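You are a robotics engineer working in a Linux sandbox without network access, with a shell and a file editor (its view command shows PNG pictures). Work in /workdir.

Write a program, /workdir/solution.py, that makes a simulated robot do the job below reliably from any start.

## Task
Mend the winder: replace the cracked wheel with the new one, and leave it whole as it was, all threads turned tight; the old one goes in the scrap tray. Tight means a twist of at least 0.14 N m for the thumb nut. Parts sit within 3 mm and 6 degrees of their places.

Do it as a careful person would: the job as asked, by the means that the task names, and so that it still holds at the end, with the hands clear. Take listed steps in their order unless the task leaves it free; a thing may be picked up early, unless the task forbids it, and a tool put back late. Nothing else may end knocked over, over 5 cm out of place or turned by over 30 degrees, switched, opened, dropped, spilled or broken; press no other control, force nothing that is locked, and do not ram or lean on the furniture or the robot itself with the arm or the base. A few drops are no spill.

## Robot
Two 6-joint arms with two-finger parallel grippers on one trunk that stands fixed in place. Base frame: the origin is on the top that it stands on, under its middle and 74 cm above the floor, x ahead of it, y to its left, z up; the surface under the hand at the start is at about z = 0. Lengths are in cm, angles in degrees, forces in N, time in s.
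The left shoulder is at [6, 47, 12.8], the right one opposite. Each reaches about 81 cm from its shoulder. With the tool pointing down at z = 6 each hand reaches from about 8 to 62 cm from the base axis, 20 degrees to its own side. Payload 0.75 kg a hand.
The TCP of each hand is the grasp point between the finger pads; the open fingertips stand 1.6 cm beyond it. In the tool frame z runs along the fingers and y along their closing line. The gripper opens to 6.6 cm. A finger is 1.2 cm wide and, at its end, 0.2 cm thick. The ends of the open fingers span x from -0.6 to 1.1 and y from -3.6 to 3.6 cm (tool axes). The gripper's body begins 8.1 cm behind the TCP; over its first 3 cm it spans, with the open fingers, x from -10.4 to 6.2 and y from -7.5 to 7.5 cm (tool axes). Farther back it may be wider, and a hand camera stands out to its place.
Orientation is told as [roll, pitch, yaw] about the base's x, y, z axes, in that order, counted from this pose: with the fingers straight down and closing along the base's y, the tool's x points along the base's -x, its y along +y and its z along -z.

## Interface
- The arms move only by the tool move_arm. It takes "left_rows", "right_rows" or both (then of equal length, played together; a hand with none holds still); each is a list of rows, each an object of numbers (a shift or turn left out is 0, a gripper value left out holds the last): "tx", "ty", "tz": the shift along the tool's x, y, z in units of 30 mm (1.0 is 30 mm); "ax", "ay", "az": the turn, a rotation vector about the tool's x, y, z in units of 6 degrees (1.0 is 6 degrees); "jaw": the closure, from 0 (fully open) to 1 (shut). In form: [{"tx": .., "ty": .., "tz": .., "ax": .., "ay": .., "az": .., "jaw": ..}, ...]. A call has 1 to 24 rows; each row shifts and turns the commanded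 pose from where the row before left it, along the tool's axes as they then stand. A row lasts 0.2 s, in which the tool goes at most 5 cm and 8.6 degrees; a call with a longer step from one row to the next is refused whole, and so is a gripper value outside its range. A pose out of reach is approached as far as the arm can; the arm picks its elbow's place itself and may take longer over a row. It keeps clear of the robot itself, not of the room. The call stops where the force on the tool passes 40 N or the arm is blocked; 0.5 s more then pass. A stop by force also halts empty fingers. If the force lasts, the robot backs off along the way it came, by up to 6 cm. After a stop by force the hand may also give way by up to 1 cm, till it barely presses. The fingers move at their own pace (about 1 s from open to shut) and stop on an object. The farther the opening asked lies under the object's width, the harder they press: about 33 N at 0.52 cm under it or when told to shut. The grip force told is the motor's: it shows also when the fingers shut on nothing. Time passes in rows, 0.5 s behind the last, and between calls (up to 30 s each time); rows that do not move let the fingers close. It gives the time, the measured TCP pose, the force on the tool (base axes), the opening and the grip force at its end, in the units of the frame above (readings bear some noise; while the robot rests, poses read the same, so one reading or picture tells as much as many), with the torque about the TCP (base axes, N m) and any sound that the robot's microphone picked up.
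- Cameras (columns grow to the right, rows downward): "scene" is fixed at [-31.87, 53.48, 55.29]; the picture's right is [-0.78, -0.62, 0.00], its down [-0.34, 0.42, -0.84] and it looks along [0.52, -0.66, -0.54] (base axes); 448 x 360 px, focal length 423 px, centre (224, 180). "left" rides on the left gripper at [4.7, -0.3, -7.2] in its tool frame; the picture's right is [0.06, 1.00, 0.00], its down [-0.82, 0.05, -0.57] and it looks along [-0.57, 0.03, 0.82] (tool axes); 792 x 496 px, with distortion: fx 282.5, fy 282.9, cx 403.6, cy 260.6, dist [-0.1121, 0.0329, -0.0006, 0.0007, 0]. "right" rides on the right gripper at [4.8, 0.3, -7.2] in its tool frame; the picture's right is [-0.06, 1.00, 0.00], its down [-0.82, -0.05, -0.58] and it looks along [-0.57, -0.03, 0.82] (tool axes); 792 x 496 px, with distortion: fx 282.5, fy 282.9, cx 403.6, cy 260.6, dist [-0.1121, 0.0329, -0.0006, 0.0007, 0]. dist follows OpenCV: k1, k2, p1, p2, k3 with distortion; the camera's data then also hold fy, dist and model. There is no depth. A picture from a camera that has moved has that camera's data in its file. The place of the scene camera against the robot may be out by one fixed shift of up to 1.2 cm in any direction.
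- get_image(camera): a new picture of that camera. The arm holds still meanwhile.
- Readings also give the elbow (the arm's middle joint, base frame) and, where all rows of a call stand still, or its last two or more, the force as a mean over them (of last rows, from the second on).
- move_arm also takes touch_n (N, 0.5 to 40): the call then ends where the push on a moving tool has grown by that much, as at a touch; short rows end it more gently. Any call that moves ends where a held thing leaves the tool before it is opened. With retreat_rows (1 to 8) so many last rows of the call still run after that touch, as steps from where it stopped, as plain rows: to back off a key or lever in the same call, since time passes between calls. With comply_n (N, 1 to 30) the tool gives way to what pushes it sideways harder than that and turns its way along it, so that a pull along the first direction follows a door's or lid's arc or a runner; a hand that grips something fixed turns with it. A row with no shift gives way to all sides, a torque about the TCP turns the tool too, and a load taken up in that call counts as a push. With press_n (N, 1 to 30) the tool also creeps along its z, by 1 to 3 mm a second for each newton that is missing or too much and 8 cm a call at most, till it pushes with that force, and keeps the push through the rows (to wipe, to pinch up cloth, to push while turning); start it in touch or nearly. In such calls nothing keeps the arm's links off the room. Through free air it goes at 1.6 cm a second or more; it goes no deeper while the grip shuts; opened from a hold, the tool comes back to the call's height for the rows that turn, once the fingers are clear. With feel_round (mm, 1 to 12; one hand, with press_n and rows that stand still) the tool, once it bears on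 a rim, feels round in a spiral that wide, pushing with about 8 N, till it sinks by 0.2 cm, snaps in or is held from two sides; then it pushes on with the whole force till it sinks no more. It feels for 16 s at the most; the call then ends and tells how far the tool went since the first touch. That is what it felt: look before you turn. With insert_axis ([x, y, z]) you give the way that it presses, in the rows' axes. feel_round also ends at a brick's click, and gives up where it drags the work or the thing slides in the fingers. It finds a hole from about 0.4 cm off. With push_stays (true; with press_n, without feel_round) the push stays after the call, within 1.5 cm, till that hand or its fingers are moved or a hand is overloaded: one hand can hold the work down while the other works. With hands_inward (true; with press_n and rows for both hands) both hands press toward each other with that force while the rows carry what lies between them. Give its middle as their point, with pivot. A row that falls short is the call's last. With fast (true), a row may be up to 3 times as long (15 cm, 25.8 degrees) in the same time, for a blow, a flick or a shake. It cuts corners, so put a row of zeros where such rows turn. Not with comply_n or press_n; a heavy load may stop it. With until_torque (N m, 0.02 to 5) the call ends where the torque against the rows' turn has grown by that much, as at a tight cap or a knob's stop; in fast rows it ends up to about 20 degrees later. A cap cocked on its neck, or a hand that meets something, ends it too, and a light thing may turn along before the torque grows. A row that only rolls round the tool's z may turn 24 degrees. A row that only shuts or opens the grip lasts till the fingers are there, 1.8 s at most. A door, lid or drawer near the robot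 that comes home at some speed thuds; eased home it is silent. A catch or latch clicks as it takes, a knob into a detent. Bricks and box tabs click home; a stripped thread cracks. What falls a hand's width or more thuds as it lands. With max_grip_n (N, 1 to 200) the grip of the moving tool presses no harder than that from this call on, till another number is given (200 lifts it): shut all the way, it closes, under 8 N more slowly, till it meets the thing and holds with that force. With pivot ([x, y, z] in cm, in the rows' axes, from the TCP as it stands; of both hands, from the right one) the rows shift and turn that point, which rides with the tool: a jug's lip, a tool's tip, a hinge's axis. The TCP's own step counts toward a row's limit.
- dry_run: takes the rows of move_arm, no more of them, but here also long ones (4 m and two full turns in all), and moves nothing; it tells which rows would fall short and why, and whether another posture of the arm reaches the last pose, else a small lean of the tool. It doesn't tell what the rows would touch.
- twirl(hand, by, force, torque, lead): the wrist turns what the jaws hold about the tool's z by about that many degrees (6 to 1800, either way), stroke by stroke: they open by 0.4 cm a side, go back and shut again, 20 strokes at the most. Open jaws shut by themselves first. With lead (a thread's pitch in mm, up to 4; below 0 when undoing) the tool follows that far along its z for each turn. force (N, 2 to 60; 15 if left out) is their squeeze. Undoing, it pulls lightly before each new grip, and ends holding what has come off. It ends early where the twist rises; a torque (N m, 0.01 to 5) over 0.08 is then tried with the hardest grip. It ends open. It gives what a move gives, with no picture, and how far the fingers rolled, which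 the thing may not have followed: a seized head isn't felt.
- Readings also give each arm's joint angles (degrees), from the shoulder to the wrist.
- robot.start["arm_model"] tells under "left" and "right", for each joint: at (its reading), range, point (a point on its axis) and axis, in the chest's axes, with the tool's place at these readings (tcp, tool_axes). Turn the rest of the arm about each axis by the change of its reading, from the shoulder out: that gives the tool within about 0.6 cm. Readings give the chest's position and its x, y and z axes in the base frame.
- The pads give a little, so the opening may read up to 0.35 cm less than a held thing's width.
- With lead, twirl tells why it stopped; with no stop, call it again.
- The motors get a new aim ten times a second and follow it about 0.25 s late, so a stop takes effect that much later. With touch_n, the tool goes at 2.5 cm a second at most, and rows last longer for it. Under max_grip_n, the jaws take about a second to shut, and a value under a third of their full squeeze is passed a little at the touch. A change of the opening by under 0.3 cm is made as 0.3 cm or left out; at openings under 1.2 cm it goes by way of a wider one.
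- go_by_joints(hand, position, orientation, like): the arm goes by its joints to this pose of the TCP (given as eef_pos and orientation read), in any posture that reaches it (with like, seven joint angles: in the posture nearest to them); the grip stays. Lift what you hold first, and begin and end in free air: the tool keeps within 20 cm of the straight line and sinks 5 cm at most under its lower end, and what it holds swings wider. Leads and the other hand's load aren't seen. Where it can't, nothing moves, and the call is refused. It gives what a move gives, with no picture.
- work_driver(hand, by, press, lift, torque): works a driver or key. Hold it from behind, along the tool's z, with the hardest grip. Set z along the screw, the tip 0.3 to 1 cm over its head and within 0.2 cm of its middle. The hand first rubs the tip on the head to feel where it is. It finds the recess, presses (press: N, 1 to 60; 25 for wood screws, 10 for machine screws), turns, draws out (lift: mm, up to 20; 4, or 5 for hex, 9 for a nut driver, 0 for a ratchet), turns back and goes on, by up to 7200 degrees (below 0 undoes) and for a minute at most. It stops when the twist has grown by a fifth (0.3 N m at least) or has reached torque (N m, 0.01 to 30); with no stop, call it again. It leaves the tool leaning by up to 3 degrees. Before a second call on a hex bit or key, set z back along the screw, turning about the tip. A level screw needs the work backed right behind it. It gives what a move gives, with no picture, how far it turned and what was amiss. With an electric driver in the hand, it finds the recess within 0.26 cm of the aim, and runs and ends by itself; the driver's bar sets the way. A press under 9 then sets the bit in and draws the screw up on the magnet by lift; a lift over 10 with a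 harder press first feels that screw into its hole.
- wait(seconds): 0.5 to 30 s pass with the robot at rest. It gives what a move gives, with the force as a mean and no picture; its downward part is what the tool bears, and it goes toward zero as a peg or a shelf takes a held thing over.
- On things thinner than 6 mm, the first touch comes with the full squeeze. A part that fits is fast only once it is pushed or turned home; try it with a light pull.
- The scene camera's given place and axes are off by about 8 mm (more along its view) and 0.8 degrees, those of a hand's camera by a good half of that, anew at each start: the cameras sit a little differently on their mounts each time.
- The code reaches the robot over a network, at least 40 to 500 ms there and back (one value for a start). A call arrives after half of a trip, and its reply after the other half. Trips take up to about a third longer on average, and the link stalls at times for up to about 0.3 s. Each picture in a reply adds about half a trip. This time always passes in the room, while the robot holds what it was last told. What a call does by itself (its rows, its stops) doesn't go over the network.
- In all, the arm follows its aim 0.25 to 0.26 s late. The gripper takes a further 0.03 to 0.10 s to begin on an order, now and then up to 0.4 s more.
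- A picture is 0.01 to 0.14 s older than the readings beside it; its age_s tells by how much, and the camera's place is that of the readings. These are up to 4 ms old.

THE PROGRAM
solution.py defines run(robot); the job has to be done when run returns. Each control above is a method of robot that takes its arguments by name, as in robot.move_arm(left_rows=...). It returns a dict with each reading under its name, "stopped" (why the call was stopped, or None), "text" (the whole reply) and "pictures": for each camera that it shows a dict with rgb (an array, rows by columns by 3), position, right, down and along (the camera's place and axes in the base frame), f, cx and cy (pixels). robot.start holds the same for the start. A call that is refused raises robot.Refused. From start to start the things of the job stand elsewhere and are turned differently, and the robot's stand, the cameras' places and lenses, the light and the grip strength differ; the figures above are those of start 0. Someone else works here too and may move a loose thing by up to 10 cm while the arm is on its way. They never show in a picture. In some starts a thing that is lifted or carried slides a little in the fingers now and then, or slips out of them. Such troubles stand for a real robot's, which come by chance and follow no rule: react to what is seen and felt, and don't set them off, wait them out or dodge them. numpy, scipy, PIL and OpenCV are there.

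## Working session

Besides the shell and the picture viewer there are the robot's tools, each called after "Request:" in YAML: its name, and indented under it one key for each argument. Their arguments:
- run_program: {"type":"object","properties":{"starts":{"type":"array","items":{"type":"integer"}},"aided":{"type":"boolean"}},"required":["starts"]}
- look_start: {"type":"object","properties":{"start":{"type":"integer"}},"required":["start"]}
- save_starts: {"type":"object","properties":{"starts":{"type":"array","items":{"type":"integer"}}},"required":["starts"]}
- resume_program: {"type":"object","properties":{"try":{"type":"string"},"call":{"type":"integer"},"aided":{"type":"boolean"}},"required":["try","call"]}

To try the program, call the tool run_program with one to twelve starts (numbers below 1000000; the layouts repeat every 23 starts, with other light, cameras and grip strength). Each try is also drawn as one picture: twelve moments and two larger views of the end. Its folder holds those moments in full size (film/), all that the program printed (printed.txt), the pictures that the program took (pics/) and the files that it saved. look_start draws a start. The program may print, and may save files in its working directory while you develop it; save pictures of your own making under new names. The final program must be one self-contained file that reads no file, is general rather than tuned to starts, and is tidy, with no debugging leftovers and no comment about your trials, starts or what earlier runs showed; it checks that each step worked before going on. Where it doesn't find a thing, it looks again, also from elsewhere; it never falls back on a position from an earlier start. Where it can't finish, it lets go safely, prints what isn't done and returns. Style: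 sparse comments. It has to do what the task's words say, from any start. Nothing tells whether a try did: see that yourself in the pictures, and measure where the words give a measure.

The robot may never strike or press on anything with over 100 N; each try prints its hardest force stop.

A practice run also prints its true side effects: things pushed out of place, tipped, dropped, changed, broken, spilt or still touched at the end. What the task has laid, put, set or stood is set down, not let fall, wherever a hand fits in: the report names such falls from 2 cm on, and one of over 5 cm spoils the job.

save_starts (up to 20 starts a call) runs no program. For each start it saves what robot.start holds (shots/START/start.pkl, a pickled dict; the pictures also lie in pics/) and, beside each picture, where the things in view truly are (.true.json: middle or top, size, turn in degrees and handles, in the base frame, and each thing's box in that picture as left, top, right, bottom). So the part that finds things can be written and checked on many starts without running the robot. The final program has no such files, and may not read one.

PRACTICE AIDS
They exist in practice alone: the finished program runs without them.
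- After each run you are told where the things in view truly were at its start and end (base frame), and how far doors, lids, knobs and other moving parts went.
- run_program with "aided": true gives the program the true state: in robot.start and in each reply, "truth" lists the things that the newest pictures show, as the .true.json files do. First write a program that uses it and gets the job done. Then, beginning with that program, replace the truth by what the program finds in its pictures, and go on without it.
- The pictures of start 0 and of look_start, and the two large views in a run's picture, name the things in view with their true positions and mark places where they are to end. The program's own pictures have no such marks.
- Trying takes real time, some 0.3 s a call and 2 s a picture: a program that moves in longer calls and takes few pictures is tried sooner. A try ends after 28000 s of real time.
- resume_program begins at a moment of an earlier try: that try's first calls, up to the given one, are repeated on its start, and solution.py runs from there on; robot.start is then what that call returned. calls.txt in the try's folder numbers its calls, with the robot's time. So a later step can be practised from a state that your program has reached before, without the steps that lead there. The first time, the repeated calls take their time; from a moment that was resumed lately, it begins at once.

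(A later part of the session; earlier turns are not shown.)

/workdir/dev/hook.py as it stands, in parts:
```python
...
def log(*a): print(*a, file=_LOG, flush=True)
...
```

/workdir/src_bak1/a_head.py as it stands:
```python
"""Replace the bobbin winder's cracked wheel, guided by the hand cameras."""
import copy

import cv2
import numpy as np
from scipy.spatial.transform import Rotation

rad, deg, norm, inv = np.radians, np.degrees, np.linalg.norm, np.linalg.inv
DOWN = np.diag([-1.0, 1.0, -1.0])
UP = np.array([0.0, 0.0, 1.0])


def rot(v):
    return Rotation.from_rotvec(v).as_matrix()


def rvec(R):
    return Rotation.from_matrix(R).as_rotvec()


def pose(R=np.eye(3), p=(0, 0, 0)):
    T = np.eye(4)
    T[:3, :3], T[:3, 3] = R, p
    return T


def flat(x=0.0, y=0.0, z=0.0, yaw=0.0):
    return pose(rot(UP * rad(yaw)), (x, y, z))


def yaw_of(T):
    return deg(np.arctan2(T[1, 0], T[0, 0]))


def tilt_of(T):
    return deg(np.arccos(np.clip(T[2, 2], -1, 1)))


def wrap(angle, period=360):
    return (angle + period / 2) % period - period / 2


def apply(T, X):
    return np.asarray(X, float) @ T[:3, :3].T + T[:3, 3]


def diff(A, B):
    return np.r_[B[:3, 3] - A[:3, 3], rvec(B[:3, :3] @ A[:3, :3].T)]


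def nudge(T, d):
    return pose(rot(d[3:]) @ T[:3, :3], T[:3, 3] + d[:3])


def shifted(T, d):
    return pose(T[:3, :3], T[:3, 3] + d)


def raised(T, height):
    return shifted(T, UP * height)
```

```bash
cd /workdir && cat > dev/stat.py <<'EOF'
import sys,re,glob,numpy as np
R={}
for f in sorted(glob.glob(f'/workdir/runs/{sys.argv[1]}*/log.txt')):
    st=f.split('start')[1][:-8]; n=0; ph=''
    for l in open(f):
        l=re.sub(' +',' ',l).strip()
        if l.startswith('look'): n=l.split()[1]
        if re.match('(TAKE_OFF|PUT_ON|THROW_OUT)',l): ph=l.split()[1]
        m=re.match(r'(winder|refit [a-z ]+?|in_hand) ((?:\d\.\d+/\d+ )+)(\w+)',l)
        if m:
            fits=[tuple(map(float,x.split('/'))) for x in m.group(2).split()]; s,c=max(fits,key=lambda x:x[0]*x[1]) if m.group(1)!='winder' else fits[0]
            R.setdefault(m.group(1)+(' '+ph if m.group(1)=='in_hand' else ''),[]).append((s,c,f'{st}:{n}'+('F' if m.group(3)=='False' else '')))
for k,v in R.items():
    print(k,len(v),'sup',np.percentile([x[0] for x in v],(5,50)).round(2),[f'{x[2]} {x[0]}' for x in sorted(v)[:5]],'cnt',[f'{x[2]} {x[1]:.0f}' for x in sorted(v,key=lambda x:x[1])[:5]])
EOF
python dev/stat.py 022 | tr -d "'"; for s in 100 101 102 103 105 106 107 108 109 110; do echo -n "$s: "; awk '/^PUT_ON thumb/{f=1} f' runs/022_start$s/log.txt | grep -B1 "swing.*1.0 twist" | tail -14 | sed -E 's/.* op ([0-9.]+) ([0-9.]+).*/\2N/; s/.*twist //' | grep -v -- "^--" | tr '\n' ' '; echo -n " idle "; awk '/^PUT_ON thumb/{f=1} f' runs/022_start$s/log.txt | grep "swing" | sed -n 3p | sed -E 's/.*twist //'; done; grep -l leant runs/022*/log.txt
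```

```text
winder 811 sup [0.9  0.99] [104:6 0.26, 101:6 0.27, 105:6 0.27, 110:6 0.29, 109:6 0.31] cnt [111:70F 23, 111:77F 23, 111:98F 23, 111:105F 23, 111:112F 23]
refit thumb nut 495 sup [0.71 0.86] [104:68F 0.25, 107:83F 0.6, 107:84 0.61, 107:85 0.61, 107:80 0.62] cnt [104:68F 16, 107:83F 39, 107:84 39, 107:85 39, 107:80 40]
in_hand thumb 84 sup [0.77 0.9 ] [109:29 0.71, 104:18 0.72, 107:71 0.75, 107:73 0.76, 102:78 0.77] cnt [109:29 30, 103:30 36, 102:78 37, 104:18 39, 105:76 39]
refit crank 94 sup [0.83 0.96] [111:25F 0.54, 105:35 0.78, 107:28 0.81, 110:48 0.81, 109:35 0.82] cnt [111:25F 46, 105:35 63, 100:23 74, 100:65 74, 100:24 75]
in_hand crank 99 sup [0.7  0.83] [100:61 0.65, 107:64 0.66, 107:65 0.67, 111:69 0.68, 107:66 0.68] cnt [100:61 43, 111:69 49, 100:63 50, 100:64 51, 103:36 51]
refit bearing bridge 74 sup [0.79 0.93] [101:71 0.7, 101:36 0.75, 100:57 0.78, 104:52 0.78, 107:59 0.8] cnt [101:71 73, 100:57 74, 100:29 77, 101:36 78, 104:52 80]
in_hand bearing 87 sup [0.83 0.9 ] [101:66 0.8, 101:69 0.82, 110:55 0.83, 107:56 0.83, 101:67 0.83] cnt [101:66 78, 100:53 79, 101:69 80, 110:55 80, 105:64 81]
refit cracked wheel 36 sup [0.82 0.88] [101:41 0.77, 101:40 0.8, 110:59 0.82, 110:63 0.82, 102:48 0.84] cnt [101:41 122, 110:59 137, 101:40 138, 102:48 138, 109:46 138]
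in_hand cracked 24 sup [0.88 0.92] [101:42 0.88, 109:45 0.88, 103:47 0.89, 110:60 0.89, 102:51 0.89] cnt [101:42 121, 101:44 123, 103:47 124, 108:36 124, 109:45 124]
refit scrap tray 12 sup [0.93 0.98] [100:36 0.92, 104:34 0.93, 105:47 0.94, 108:35 0.95, 102:50 0.97] cnt [102:50 35, 105:47 44, 107:41 44, 101:43 48, 108:35 49]
refit new wheel 44 sup [0.81 0.94] [106:43 0.78, 101:62 0.81, 107:51 0.81, 100:48 0.81, 105:57 0.82] cnt [106:43 130, 101:46 131, 101:47 134, 101:62 136, 105:57 137]
in_hand new 73 sup [0.93 0.95] [101:54 0.91, 101:55 0.92, 101:60 0.92, 101:49 0.93, 101:56 0.93] cnt [101:49 122, 101:54 124, 101:55 125, 101:60 125, 101:56 126]
100: 12.5N 0.11 12.0N 0.15 10.8N 0.22 33.5N 0.40 32.7N 0.27  idle 0.08
101: 12.2N 0.18 13.0N 0.19 12.6N 0.26 32.9N 0.38 33.2N 0.31  idle 0.15
102: 33.2N 0.10 32.9N 0.09 32.8N 0.10 33.6N 0.25 32.8N 0.54  idle 0.05
103: 31.4N 0.11 31.7N 0.10 32.0N 0.22 32.5N 0.34 32.1N 0.39  idle 0.06
105: 11.4N 0.16 15.3N 0.13 14.9N 0.25 30.9N 0.36 30.3N 0.35  idle 0.11
106: 11.9N 0.15 11.0N 0.12 11.3N 0.26 32.8N 0.44 32.7N 0.45  idle 0.09
107: 33.3N 0.47 32.5N 0.50 13.0N 0.21 32.2N 0.53 32.6N 0.54  idle 0.09
108: 13.2N 0.14 11.7N 0.10 13.0N 0.24 33.0N 0.34 33.1N 0.40  idle 0.11
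109: 12.1N 0.16 10.1N 0.25 13.7N 0.28 32.6N 0.40 33.5N 0.43  idle 0.09
110: 14.6N 0.23 12.6N 0.19 11.2N 0.28 33.0N 0.45 32.9N 0.40  idle 0.16
```

```bash
cd /workdir && python dev/ov.py 022_start107 71 73 80 83 84 97 -c 3 -s 3 -b 290 120 500 310; grep "refit thumb" runs/022_start107/log.txt | tail -9 | sed -E 's/  +/ /g' | cut -c1-150
```

```text
(no output)
```

View /workdir/pics/m.png

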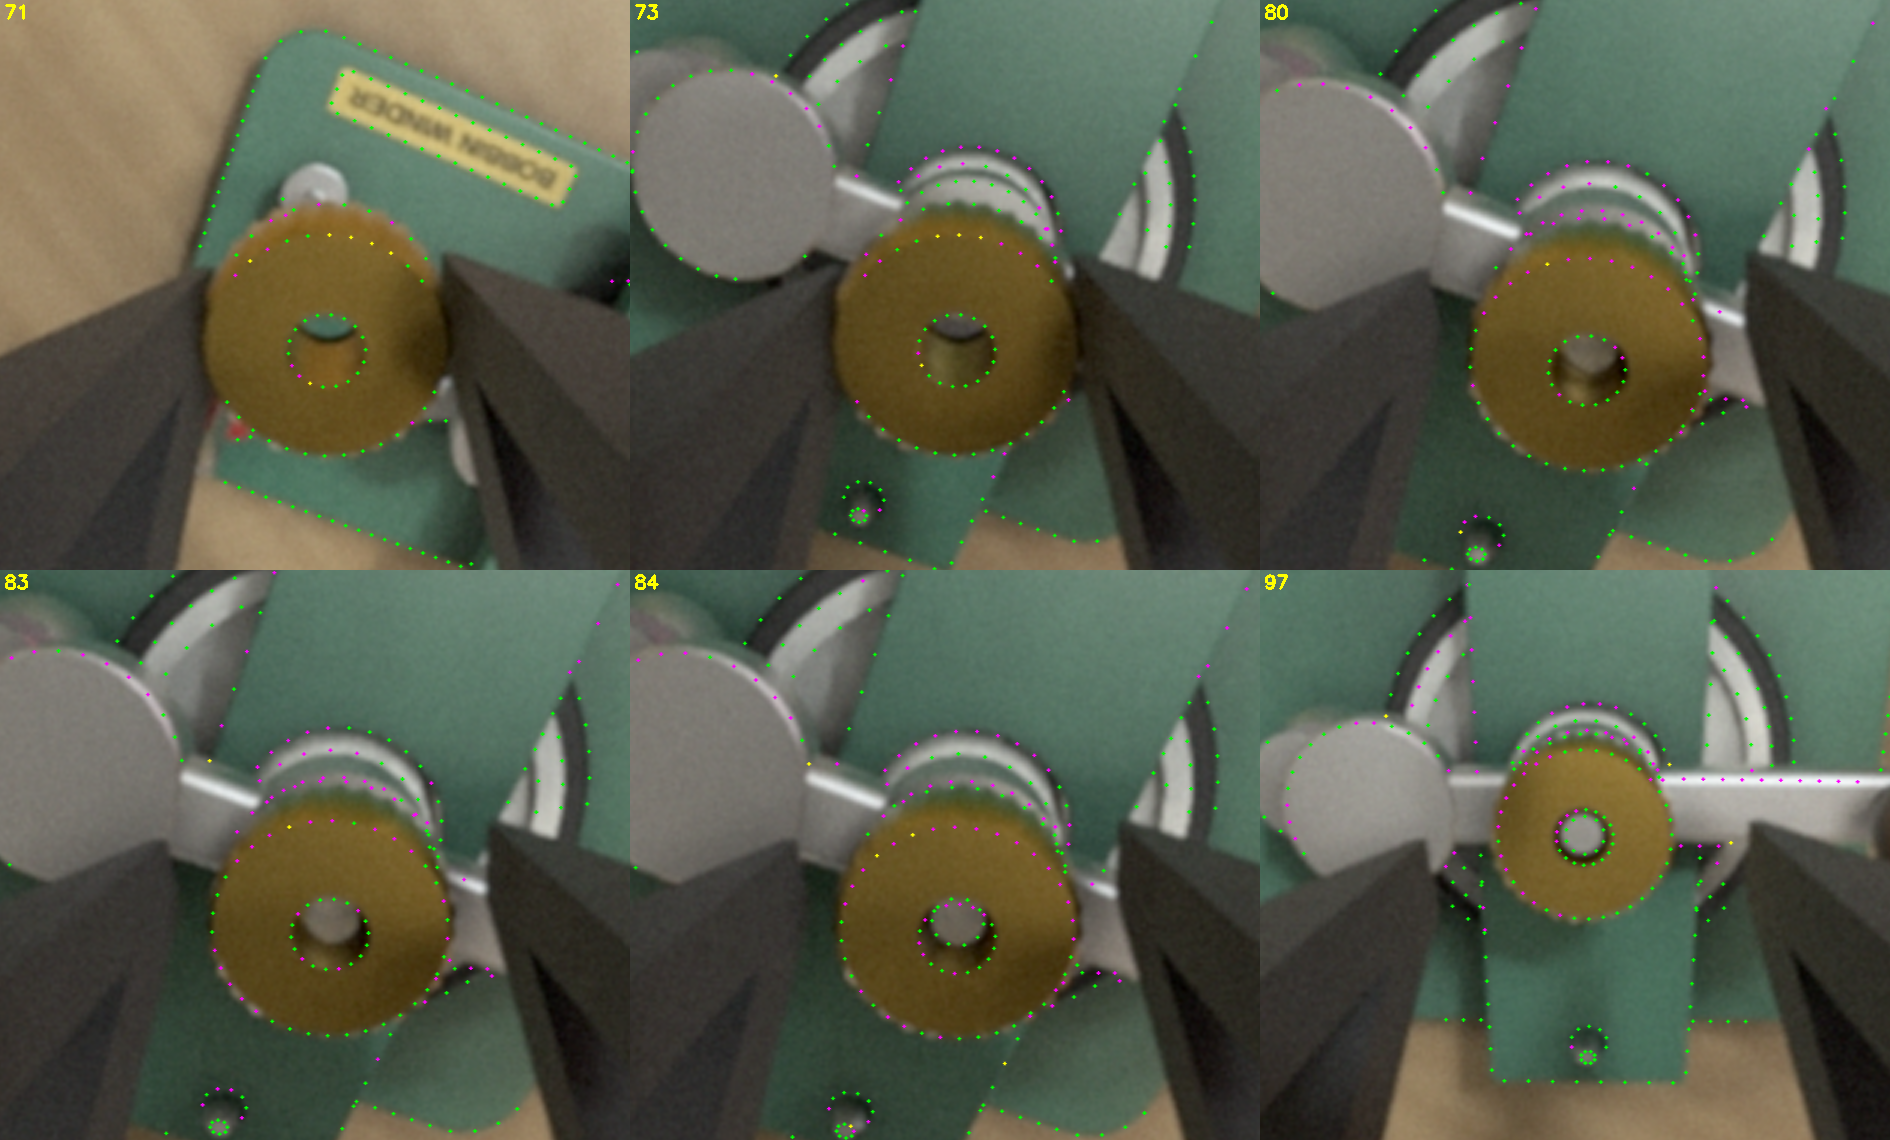

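```bash
cd /workdir; wc -l src/*.py; cat src/a_head.py src/b_edges.py src/c_shapes.py
```

```text
   66 src/a_head.py
  292 src/b_edges.py
  104 src/c_shapes.py
  184 src/d_arm.py
  154 src/e_site.py
  140 src/f_plan.py
  107 src/g_eyes.py
  452 src/h_job.py
 1499 total
"""Replace the bobbin winder's cracked wheel, guided by the hand cameras."""
import copy
from collections import Counter
from itertools import product

import cv2
import numpy as np
from scipy.spatial.transform import Rotation

rad, deg, norm, inv = np.radians, np.degrees, np.linalg.norm, np.linalg.inv
DOWN = np.diag([-1.0, 1.0, -1.0])
UP = np.array([0.0, 0.0, 1.0])


def first(pair):
    return pair[0]


def rot(v):
    return Rotation.from_rotvec(v).as_matrix()


def rvec(R):
    return Rotation.from_matrix(R).as_rotvec()


def pose(R=np.eye(3), p=(0, 0, 0)):
    T = np.eye(4)
    T[:3, :3], T[:3, 3] = R, p
    return T


def flat(x=0.0, y=0.0, z=0.0, yaw=0.0):
    return pose(rot(UP * rad(yaw)), (x, y, z))


def yaw_of(T):
    return deg(np.arctan2(T[1, 0], T[0, 0]))


def tilt_of(T):
    return deg(np.arccos(np.clip(T[2, 2], -1, 1)))


def wrap(angle, period=360):
    return (angle + period / 2) % period - period / 2


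def apply(T, X):
    return np.asarray(X, float) @ T[:3, :3].T + T[:3, 3]


def diff(A, B):
    return np.r_[B[:3, 3] - A[:3, 3], rvec(B[:3, :3] @ A[:3, :3].T)]


def nudge(T, d):
    return pose(rot(d[3:]) @ T[:3, :3], T[:3, 3] + d[:3])


def shifted(T, d):
    return pose(T[:3, :3], T[:3, 3] + d)


def raised(T, height):
    return shifted(T, UP * height)


# ---------------------------------------------------------------- edge models

# Expected change of log colour on crossing an edge outward; ANY takes either sign.
ANY = (0.0, 0.0, 0.0)
GREEN = (0.9, -0.9, 0.0)
YELLOW = (-0.7, 0.0, 0.7)
RED = (-0.8, 0.8, 0.0)
DARK = (0.33, 0.33, 0.33)
LIGHT = (-0.33, -0.33, -0.33)


def circle(r, x=0.0, y=0.0, n=40):
    a = (np.arange(n) + 0.5) * 2 * np.pi / n
    out = np.c_[np.cos(a), np.sin(a)]
    return out * r + (x, y), out


def segment(a, b, n):
    a, b = np.array(a, float), np.array(b, float)
    d = (b - a) / norm(b - a)
    return a + np.outer((np.arange(n) + 0.5) / n, b - a), np.tile([d[1], -d[0]], (n, 1))


def rectangle(x0, x1, y0, y1, r=0.0, counts=(20, 20)):
    parts = [segment((x0 + r, y0), (x1 - r, y0), counts[0]), segment((x1, y0 + r), (x1, y1 - r), counts[1]),
             segment((x1 - r, y1), (x0 + r, y1), counts[0]), segment((x0, y1 - r), (x0, y0 + r), counts[1])]
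    if r:
        pts, out = circle(r, n=16)
        parts.append((pts + np.where(out > 0, (x1 - r, y1 - r), (x0 + r, y0 + r)), out))
    return np.vstack([p[0] for p in parts]), np.vstack([p[1] for p in parts])


def arc(outline, keep):
    return outline[0][keep(outline[1])], outline[1][keep(outline[1])]


class Shape:
    """Sampled edges of a rigid thing, and the simple solids with which it hides edges."""

    def __init__(self, *stack):
        self.P, self.out, self.along, self.colour = (np.zeros((0, 3)) for _ in range(4))
        self.side, self.skin, self.tint, self.leeway = np.zeros(0), np.zeros((0, 3)), (0, 0), 0
        self.cylinders, self.boxes = [], []
        for shape, z in stack:
            self.add(shape.P + UP * z, shape.out, shape.along, shape.colour, shape.side)
            self.boxes += [np.add(box, UP * z) for box in shape.boxes]
            self.cylinders += [np.add(cylinder, (0, 0, 0, z, z)) for cylinder in shape.cylinders]

    def add(self, P, out, along, colour, side=0):
        self.P, self.side = np.vstack([self.P, P]), np.r_[self.side, np.broadcast_to(side, len(P))]
        self.out = np.vstack([self.out, np.broadcast_to(out, P.shape)])
        self.along = np.vstack([self.along, np.broadcast_to(along, P.shape)])
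        self.colour = np.vstack([self.colour, np.broadcast_to(colour, P.shape)])

    def line(self, a, b, n, out, colour):
        self.add(np.linspace(a, b, n), out, np.subtract(b, a) / norm(np.subtract(b, a)), colour)

    def edge(self, outline, z, colour=ANY, side=0):
        """side 1 or -1 keeps the edge only where its outward wall faces the camera, or faces away."""
        pts, out = outline
        out = np.c_[out, np.zeros(len(out))]
        self.add(np.c_[pts, np.full(len(pts), z)], out, np.cross(UP, out), colour, side)

    def silhouette(self, outline, z0, z1, colour=ANY):
        self.edge(outline, z0, colour, 1)
        self.edge(outline, z1, colour, -1)

    def paint(self, points, z, tint, leeway):
        """Points on the top, and the chroma that they show."""
        self.skin, self.tint, self.leeway = np.c_[points, np.full(len(points), z)], tint, leeway

    def hides(self, eye, X):
        """Which points X are hidden from eye; both in the shape's frame."""
        d = eye - X
        length = norm(d, axis=1)
        d = d / length[:, None]
        d = np.where(abs(d) < 1e-9, 1e-9, d)
        hidden = np.zeros(len(X), bool)
        for lo, hi in self.boxes:
            a, b = (lo - X) / d, (hi - X) / d
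            enter, leave = np.minimum(a, b).max(1), np.maximum(a, b).min(1)
            hidden |= np.minimum(leave, length) > np.maximum(enter, 0.25)
        for x, y, r, z0, z1 in self.cylinders:
            q = X[:, :2] - (x, y)
            a, b = (d[:, :2] ** 2).sum(1), (q * d[:, :2]).sum(1)
            root = b * b - a * ((q * q).sum(1) - r * r)
            s = np.sqrt(np.maximum(root, 0))
            u, v = (z0 - X[:, 2]) / d[:, 2], (z1 - X[:, 2]) / d[:, 2]
            enter, leave = np.maximum((-b - s) / a, np.minimum(u, v)), np.minimum((-b + s) / a, np.maximum(u, v))
            hidden |= (root > 0) & (np.minimum(leave, length) > np.maximum(enter, 0.25))
        return hidden


class View:
    """One picture, with the camera's pose C in the frame that its things are placed in."""

    def __init__(self, pic, C=None):
        self.rgb = np.ascontiguousarray(pic['rgb'])
        self.img = cv2.GaussianBlur(self.rgb.astype(np.float32), (0, 0), 0.7)
        self.height, self.width = self.rgb.shape[:2]
        self.f = np.array([pic['f'], pic.get('fy', pic['f'])], float)
        self.centre = np.array([pic['cx'], pic['cy']], float)
        self.dist = np.array(pic.get('dist', np.zeros(5)), float)
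        given = pose(Rotation.from_matrix(np.c_[pic['right'], pic['down'], pic['along']]).as_matrix(), pic['position'])
        self.C = given if C is None else C
        self.mask = np.zeros((self.height, self.width), np.uint8)

    def project(self, X):
        Y = (X - self.C[:3, 3]) @ self.C[:3, :3]
        depth = np.maximum(Y[..., 2], 0.2)
        x, y = np.clip(Y[..., 0] / depth, -2.5, 2.5), np.clip(Y[..., 1] / depth, -2.5, 2.5)
        k1, k2, p1, p2, k3 = self.dist
        r = x * x + y * y
        s = 1 + r * (k1 + r * (k2 + r * k3))
        uv = np.stack([x * s + 2 * p1 * x * y + p2 * (r + 2 * x * x), y * s + p1 * (r + 2 * y * y) + 2 * p2 * x * y], -1)
        return uv * self.f + self.centre

    def sample(self, image, uv, border=cv2.BORDER_REPLICATE):
        uv = uv.astype(np.float32)
        return cv2.remap(image, uv[..., 0], uv[..., 1], cv2.INTER_LINEAR, borderMode=border)

    def clear(self, uv, margin=3):
        ok = ((uv >= margin) & (uv < (self.width - 1 - margin, self.height - 1 - margin))).all(-1)
        ij = np.where(ok[..., None], uv, 0).round().astype(int)
        return ok & (self.mask[ij[..., 1], ij[..., 0]] == 0)

    def tints(self):
        """Chroma, which shadows hardly change, and the sharpness of the changes in brightness."""
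        log = np.log(cv2.GaussianBlur(self.img, (0, 0), 1.5) + 5)
        slopes = [cv2.Sobel(log.mean(2), -1, *d, scale=1 / 8) for d in ((0, 1), (1, 0))]
        return log[..., :2] - log[..., 1:], np.hypot(*slopes)

    def exposed(self, X, others):
        ok = self.clear(self.project(X))
        for other, T in others:
            ok &= ~other.hides(apply(inv(T), self.C[:3, 3]), apply(inv(T), X))
        return ok

    def visible(self, shape, T, others=()):
        facing = ((apply(inv(T), self.C[:3, 3]) - shape.P) * shape.out).sum(1)
        return np.flatnonzero((shape.side * facing >= 0) & self.exposed(apply(T, shape.P), [(shape, T), *others]))

    def off_colour(self, shape, T, others=()):
        if not shape.leeway:
            return False
        X = apply(T, shape.skin)
        rgb = self.sample(self.img, self.project(X)[None])[0]
        log = np.log(rgb[self.exposed(X, others) & (rgb.max(1) < 235)] + 5)
        return len(log) > 2 and norm(np.median(log[:, :2] - log[:, 1:], 0) - shape.tint) > shape.leeway

    def normals(self, shape, T, index):
        P = shape.P[index]
        uv = self.project(apply(T, P))
        t = self.project(apply(T, P + 0.02 * shape.along[index])) - uv
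        o = self.project(apply(T, P + 0.02 * shape.out[index])) - uv
        n = np.c_[t[:, 1], -t[:, 0]] / (norm(t, axis=1)[:, None] + 1e-9)
        return uv, n * np.where((n * o).sum(1) < 0, -1, 1)[:, None]

    def profiles(self, uv, n, colour, reach):
        """Edge strength and colour slope along each normal, at whole pixels from -reach to reach."""
        steps = np.arange(-reach - 3, reach + 4)
        line = uv[:, None] + n[:, None] * steps[None, :, None]
        t = np.c_[-n[:, 1], n[:, 0]][:, None]
        prof = sum(self.sample(self.img, line + k * t) for k in (-1.5, 0, 1.5)) / 3
        slope = (prof[:, 4:-2] - prof[:, 2:-4]) / 2
        level = (prof[:, :-6] + prof[:, 1:-5] + prof[:, 5:-1] + prof[:, 6:]) / 4 + 10
        g = slope / level
        signed = (g * colour[:, None]).sum(2)
        strength = np.where(colour.any(1)[:, None], signed, norm(g, axis=2) * 0.58)
        return np.maximum(strength, 0), slope

    def find_edges(self, uv, n, colour, reach):
        """Offset of the likeliest edge along each normal, and a weight from 0 to 1."""
        strength, slope = self.profiles(uv, n, colour, reach + 1)
        steps = np.arange(-reach, reach + 1)
        mid = strength[:, 1:-1]
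        peak = (mid >= strength[:, :-2]) & (mid >= strength[:, 2:])
        score = peak * mid / (mid + 0.06) * np.exp(-(steps / (reach + 0.5)) ** 2)
        k, rows = score.argmax(1) + 1, np.arange(len(uv))
        a, b, c = ((slope[rows, k + j] * slope[rows, k]).sum(1) for j in (-1, 0, 1))
        fine = np.clip((c - a) / (2 * np.maximum(2 * b - a - c, 1e-6)), -0.8, 0.8)
        weight = np.clip((strength[rows, k] - 0.012) / 0.035, 0, 1) * (score.max(1) > 0)
        return k - reach - 1 + fine, weight


class Fit:
    """A fitted pose T; support is the share of visible edge samples that found their edge."""

    def __init__(self, T, support=0.0, count=0, cov=np.eye(6)):
        self.T, self.support, self.count, self.cov = T, support, count, cov
        self.merit = support * count


def swivel(lever):
    """Turns a small motion about a point at lever from a pose into the motion of that pose."""
    A = np.eye(6)
    A[:3, 3:] = np.cross(lever, np.eye(3)).T
    return A


def spread(shift, turn, lever=(0, 0, 0)):
    """Covariance of a pose that may be shifted (cm), and turned (degrees) about a point at lever from it."""
    A = swivel(lever) * np.r_[np.broadcast_to(shift, 3), rad(np.broadcast_to(turn, 3))]
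    return A @ A.T


def fit_shape(view, shape, T, cov, others=(), reaches=(8, 5, 3, 2, 2), anchor=None):
    """Fit the shape's pose to the picture's edges, from T on; cov is how far it may lie from anchor."""
    anchor, prior = T if anchor is None else anchor, inv(cov)
    for reach in reaches:
        index = view.visible(shape, T, others)
        if len(index) < 8:
            return Fit(T)
        uv, n = view.normals(shape, T, index)
        offset, weight = view.find_edges(uv, n, shape.colour[index], reach)
        P, goal = shape.P[index], uv + n * offset[:, None]

        def misses(U):
            return ((view.project(apply(U, P)) - goal) * n).sum(1)

        J = np.stack([(misses(nudge(T, e * 1e-4)) - misses(T)) / 1e-4 for e in np.eye(6)], 1)
        for scale in (0.6, 0.4, 0.3):
            r = misses(T)
            w = 0.5 * weight / (1 + (r / (scale * reach)) ** 2) ** 2 / max(1, reach / 3) ** 2
            H = J.T @ (J * w[:, None]) + prior
            T = nudge(T, -np.linalg.solve(H, J.T @ (w * r) + prior @ diff(anchor, T)))
    good = weight * (abs(misses(T)) < 1.1)
    return Fit(T, good.mean(), good.sum(), inv(H))


def best_fit(view, shape, guesses, cov, others=(), jitter=0.3):
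    """The best fit from several guesses, tried again from around itself in case it has caught a wrong edge."""
    fits = [(fit_shape(view, shape, T, cov, others, reaches), T)
            for T in guesses for reaches in ((12, 9, 6, 4, 3, 2), (5, 4, 3, 2))]
    best, anchor = max(fits, key=lambda f: f[0].merit)
    for _ in range(2):
        around = [shifted(best.T, d * jitter) for d in np.r_[np.eye(3), -np.eye(3), np.zeros((1, 3))]]
        again = max((fit_shape(view, shape, T, cov, others, anchor=anchor) for T in around), key=lambda f: f.merit)
        best, gain = max(best, again, key=lambda f: f.merit), again.merit - best.merit
        if gain < 0.05 * best.merit:
            break
    return best


def candidates(view, shape, centre, radius, attitudes, cell, count):
    """Likeliest poses of the shape in these attitudes near centre, from the picture laid flat at each edge's height."""
    middle = np.r_[(shape.P.min(0) + shape.P.max(0))[:2] / 2, 0]
    half, pad = int(radius / cell), int(norm(shape.P - middle, axis=1).max() / cell) + 2
    steps = np.arange(-half - pad, half + pad + 1) * cell
    grid = np.stack(np.meshgrid(centre[0] + steps, centre[1] + steps, [0.0], indexing='ij'), -1)[:, :, 0]
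    pixels = cell * view.f[0] / view.C[2, 3]
    picture = np.log(cv2.GaussianBlur(view.img, (0, 0), 0.3 * pixels) + 10)
    slopes, maps = {}, {}

    def edge_map(level, direction, colour):
        if level not in slopes:
            uv = view.project(grid + UP * level * cell)
            laid = view.sample(picture, uv)
            seen = cv2.erode(view.clear(uv).astype(np.uint8), np.ones((3, 3), np.uint8))[..., None]
            slopes[level] = [cv2.Sobel(laid, -1, *d, scale=1 / 4) * seen for d in ((0, 1), (1, 0))]
        if (level, direction, colour) not in maps:
            c, s = np.float32([np.cos(direction * np.pi / 8), np.sin(direction * np.pi / 8)])
            gx, gy = slopes[level]
            across, along = c * gx + s * gy, c * gy - s * gx
            if any(colour):
                across, along = across @ np.float32(colour), along @ np.float32(colour)
            else:
                across, along = norm(across, axis=2) * 0.58, norm(along, axis=2) * 0.58
            strength = np.maximum(across - abs(along) - 0.02, 0)
            maps[level, direction, colour] = cv2.blur(cv2.dilate(strength / (strength + 0.1), np.ones((2, 2))), (2, 2), anchor=(0, 0))
        return maps[level, direction, colour]

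    size, found = 2 * half + 1, []
    for A in attitudes:
        A = shifted(A, -A[:3, :3] @ middle * (1, 1, 0))
        cells, out = (apply(A, shape.P) / cell).round().astype(int), np.cross(shape.along @ A[:3, :3].T, UP)
        out *= np.sign((out * (shape.out @ A[:3, :3].T)).sum(1))[:, None]
        directions = (np.arctan2(out[:, 1], out[:, 0]) * 8 / np.pi).round().astype(int) % 16
        score = np.zeros((size, size), np.float32)
        for (i, j, level), direction, colour in zip(cells + (pad, pad, 0), directions, shape.colour):
            score += edge_map(level, direction, tuple(colour))[i:i + size, j:j + size]
        for _ in range(count):
            i, j = np.unravel_index(score.argmax(), score.shape)
            found.append((score[i, j], shifted(A, grid[i + pad, j + pad])))
            score[max(i - 4, 0):i + 5, max(j - 4, 0):j + 5] = 0
    best, P = [], shape.P[::9]
    for _, T in sorted(found, key=lambda f: -f[0]):
        if len(best) < count and all(norm(apply(T, P) - apply(U, P), axis=1).max() > 4 * cell for U in best):
            best.append(T)
    return best


# ---------------------------------------------------------------- the things

AXLE_TOP = 7.7
STEEL, BRASS = (0.02, 0.02), (0.14, 0.43)


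def finger_shape(opening):
    S = Shape()
    for s in (-1, 1):
        for a, b, out, n in (((-0.08, -0.006, 1.607), (0.62, -0.006, 1.607), (0, 0, 1), 5),
                             ((-0.273, 0.016, 1.35), (-2.351, 0.599, -4.3), (-1, 0, 0), 30),
                             ((0.866, 0.3, 1.3), (1.453, 1.655, -1.7), (0, 1, 0), 16),
                             ((2.354, 1.1, -4.327), (2.51, 2.6, -4.327), (1, 0, 1), 12)):
            a, b = (np.add(p, (0, opening / 2, 0)) * (1, s, 1) for p in (a, b))
            S.line(a, b, n, np.multiply(out, (1, s, 1)), DARK)
    return S


def mask_fingers(view, tool, opening):
    blade = [(-0.4, -0.03, 1.7), (0.8, -0.03, 1.7), (0.8, 0.25, 1.7), (-0.4, 0.25, 1.7), (-2.7, 0.6, -5),
             (2.1, 0.6, -4), (2.1, 2.9, -4), (-2.7, 3, -5)]
    knuckle = [(2.4, 0.5, -4.2), (2.6, 4.2, -4.2), (3.1, 0.5, -5), (3.1, 4.2, -5), (-2, 0.7, -6), (-2, 4.2, -6), (2.5, 4.2, -6)]
    for s in (-1, 1):
        for hull in (blade, knuckle):
            X = np.add(hull, (0, opening / 2, 0)) * (1, s, 1)
            X = (X[:, None] + X[None]).reshape(-1, 3) / 2
            cv2.fillConvexPoly(view.mask, cv2.convexHull(view.project(apply(tool, X)).astype(np.int32)), 1)
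    view.mask = cv2.dilate(view.mask, np.ones((5, 5), np.uint8))


def base_shape():
    """The winder without its loose parts; the origin is under the axle and x points to the spool pin's end."""
    S = Shape()
    S.silhouette(rectangle(-6.48, 12.48, -6.58, 6.58, 1.43, (36, 26)), 0, 1.38, GREEN)
    S.edge(rectangle(3.9, 10.5, -5.95, -4.85, 0, (14, 3)), 1.49, YELLOW)
    S.edge(circle(1.3, 10.2, 3.8, 20), 1.49, RED)
    S.edge(circle(0.8, 10, -2.8, 12), 2.99, ANY, -1)
    S.edge(circle(1.03, 5.45, 0, 16), 4.33, ANY, -1)
    S.edge(circle(1.08, n=20), 1.75, YELLOW)
    S.edge(circle(0.295, n=10), AXLE_TOP, LIGHT)
    for y in (-5.41, 5.41):
        S.edge(circle(0.148, 0, y, 8), 5.16, LIGHT)
        S.edge(circle(0.78, 0, y, 12), 3.6)
        S.cylinders += [(0, y, 0.75, 1.4, 3.55), (0, y, 0.3, 3.5, 4.9)]
    S.cylinders += [(0, 0, 0.5, 1.8, 7.4), (5.45, 0, 1, 1, 4.2), (10.2, 3.8, 0.25, 1.4, 6.5), (10, -2.8, 0.8, 1.4, 2.85)]
    return S


def wheel_shape(tyre, tint):
    S = Shape()
    S.silhouette(circle(4.2, n=60), 0.4, 1.02, tyre)
    S.edge(circle(3.7, n=60), 1.28, LIGHT)
    S.edge(circle(3.3, n=40), 1.28, DARK)
    S.edge(circle(1.36, n=24), 3.48)
    S.edge(circle(0.535, n=16), 3.48, DARK)
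    S.paint(np.r_[circle(0.95, n=8)[0], circle(2.6, n=8)[0]], [3.48] * 8 + [1] * 8, tint, 0.22)
    S.cylinders += [(0, 0, 4.1, 0.2, 0.8), (0, 0, 1.36, 0, 3.4)]
    return S


def bridge_shape():
    S = Shape()
    S.silhouette(rectangle(-2.1, 2.1, -6.4, 6.4, 0, (8, 24)), 0.1, 1.03)
    S.edge(circle(1.5, n=32), 1.03)
    S.paint([(x, y) for x in (-1.2, 1.2) for y in (-5, -3.7, -2.4, 2.4, 3.7, 5)], 1.03, (-0.3, 0.15), 0.25)
    for s in (-1, 1):
        S.edge(circle(0.385, 0, 5.41 * s, 10), 1.03, DARK)
        S.boxes += [np.sort([(-2.05, 1.5 * s, 0), (2.05, 6.35 * s, 0.95)], 0), np.sort([(1.5 * s, -1.5, 0), (2.05 * s, 1.5, 0.95)], 0)]
    return S


def crank_shape():
    S = Shape()
    S.edge(arc(circle(1.3, n=32), lambda out: abs(out[:, 1]) > 0.45), 1.04)
    S.edge(circle(0.528, n=16), 1.04, DARK)
    S.edge(arc(circle(1.48, 3.59, 0, 32), lambda out: out[:, 0] > -0.9), 0.96)
    S.edge(segment((-4.6, -0.565), (-1.4, -0.565), 10), 0.95)
    S.edge(segment((-1.4, 0.565), (-4.6, 0.565), 10), 0.95)
    S.edge(circle(0.6, -5.34, 0, 12), 3.72, ANY, -1)
    S.paint(np.r_[circle(0.8, 3.6, 0, 6)[0], circle(0.9, n=6)[0], [(-2, 0), (-3, 0)]], 1, STEEL, 0.2)
    S.boxes += [np.array([(-6, -0.5, 0.1), (3, 0.5, 0.8)])]
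    S.cylinders += [(0, 0, 1.25, 0, 0.9), (3.6, 0, 1.43, 0, 0.9), (-5.4, 0, 0.7, 0.7, 3.6)]
    return S


def nut_shape():
    S = Shape()
    S.edge(circle(1.308, n=36), 1.5)
    S.edge(circle(1.37, n=28), 0.15, ANY, 1)
    S.edge(circle(0.43, n=18), 1.5)
    S.paint(circle(0.87, n=12)[0], 1.5, (0.22, 0.9), 0.45)
    S.cylinders += [(0, 0, 1.3, 0, 1.45)]
    return S


def tray_shape():
    S = Shape()
    S.silhouette(rectangle(-6.5, 6.5, -6.5, 6.5, 1.0, (20, 20)), 0, 2.6, RED)
    return S


BASE = base_shape()
```

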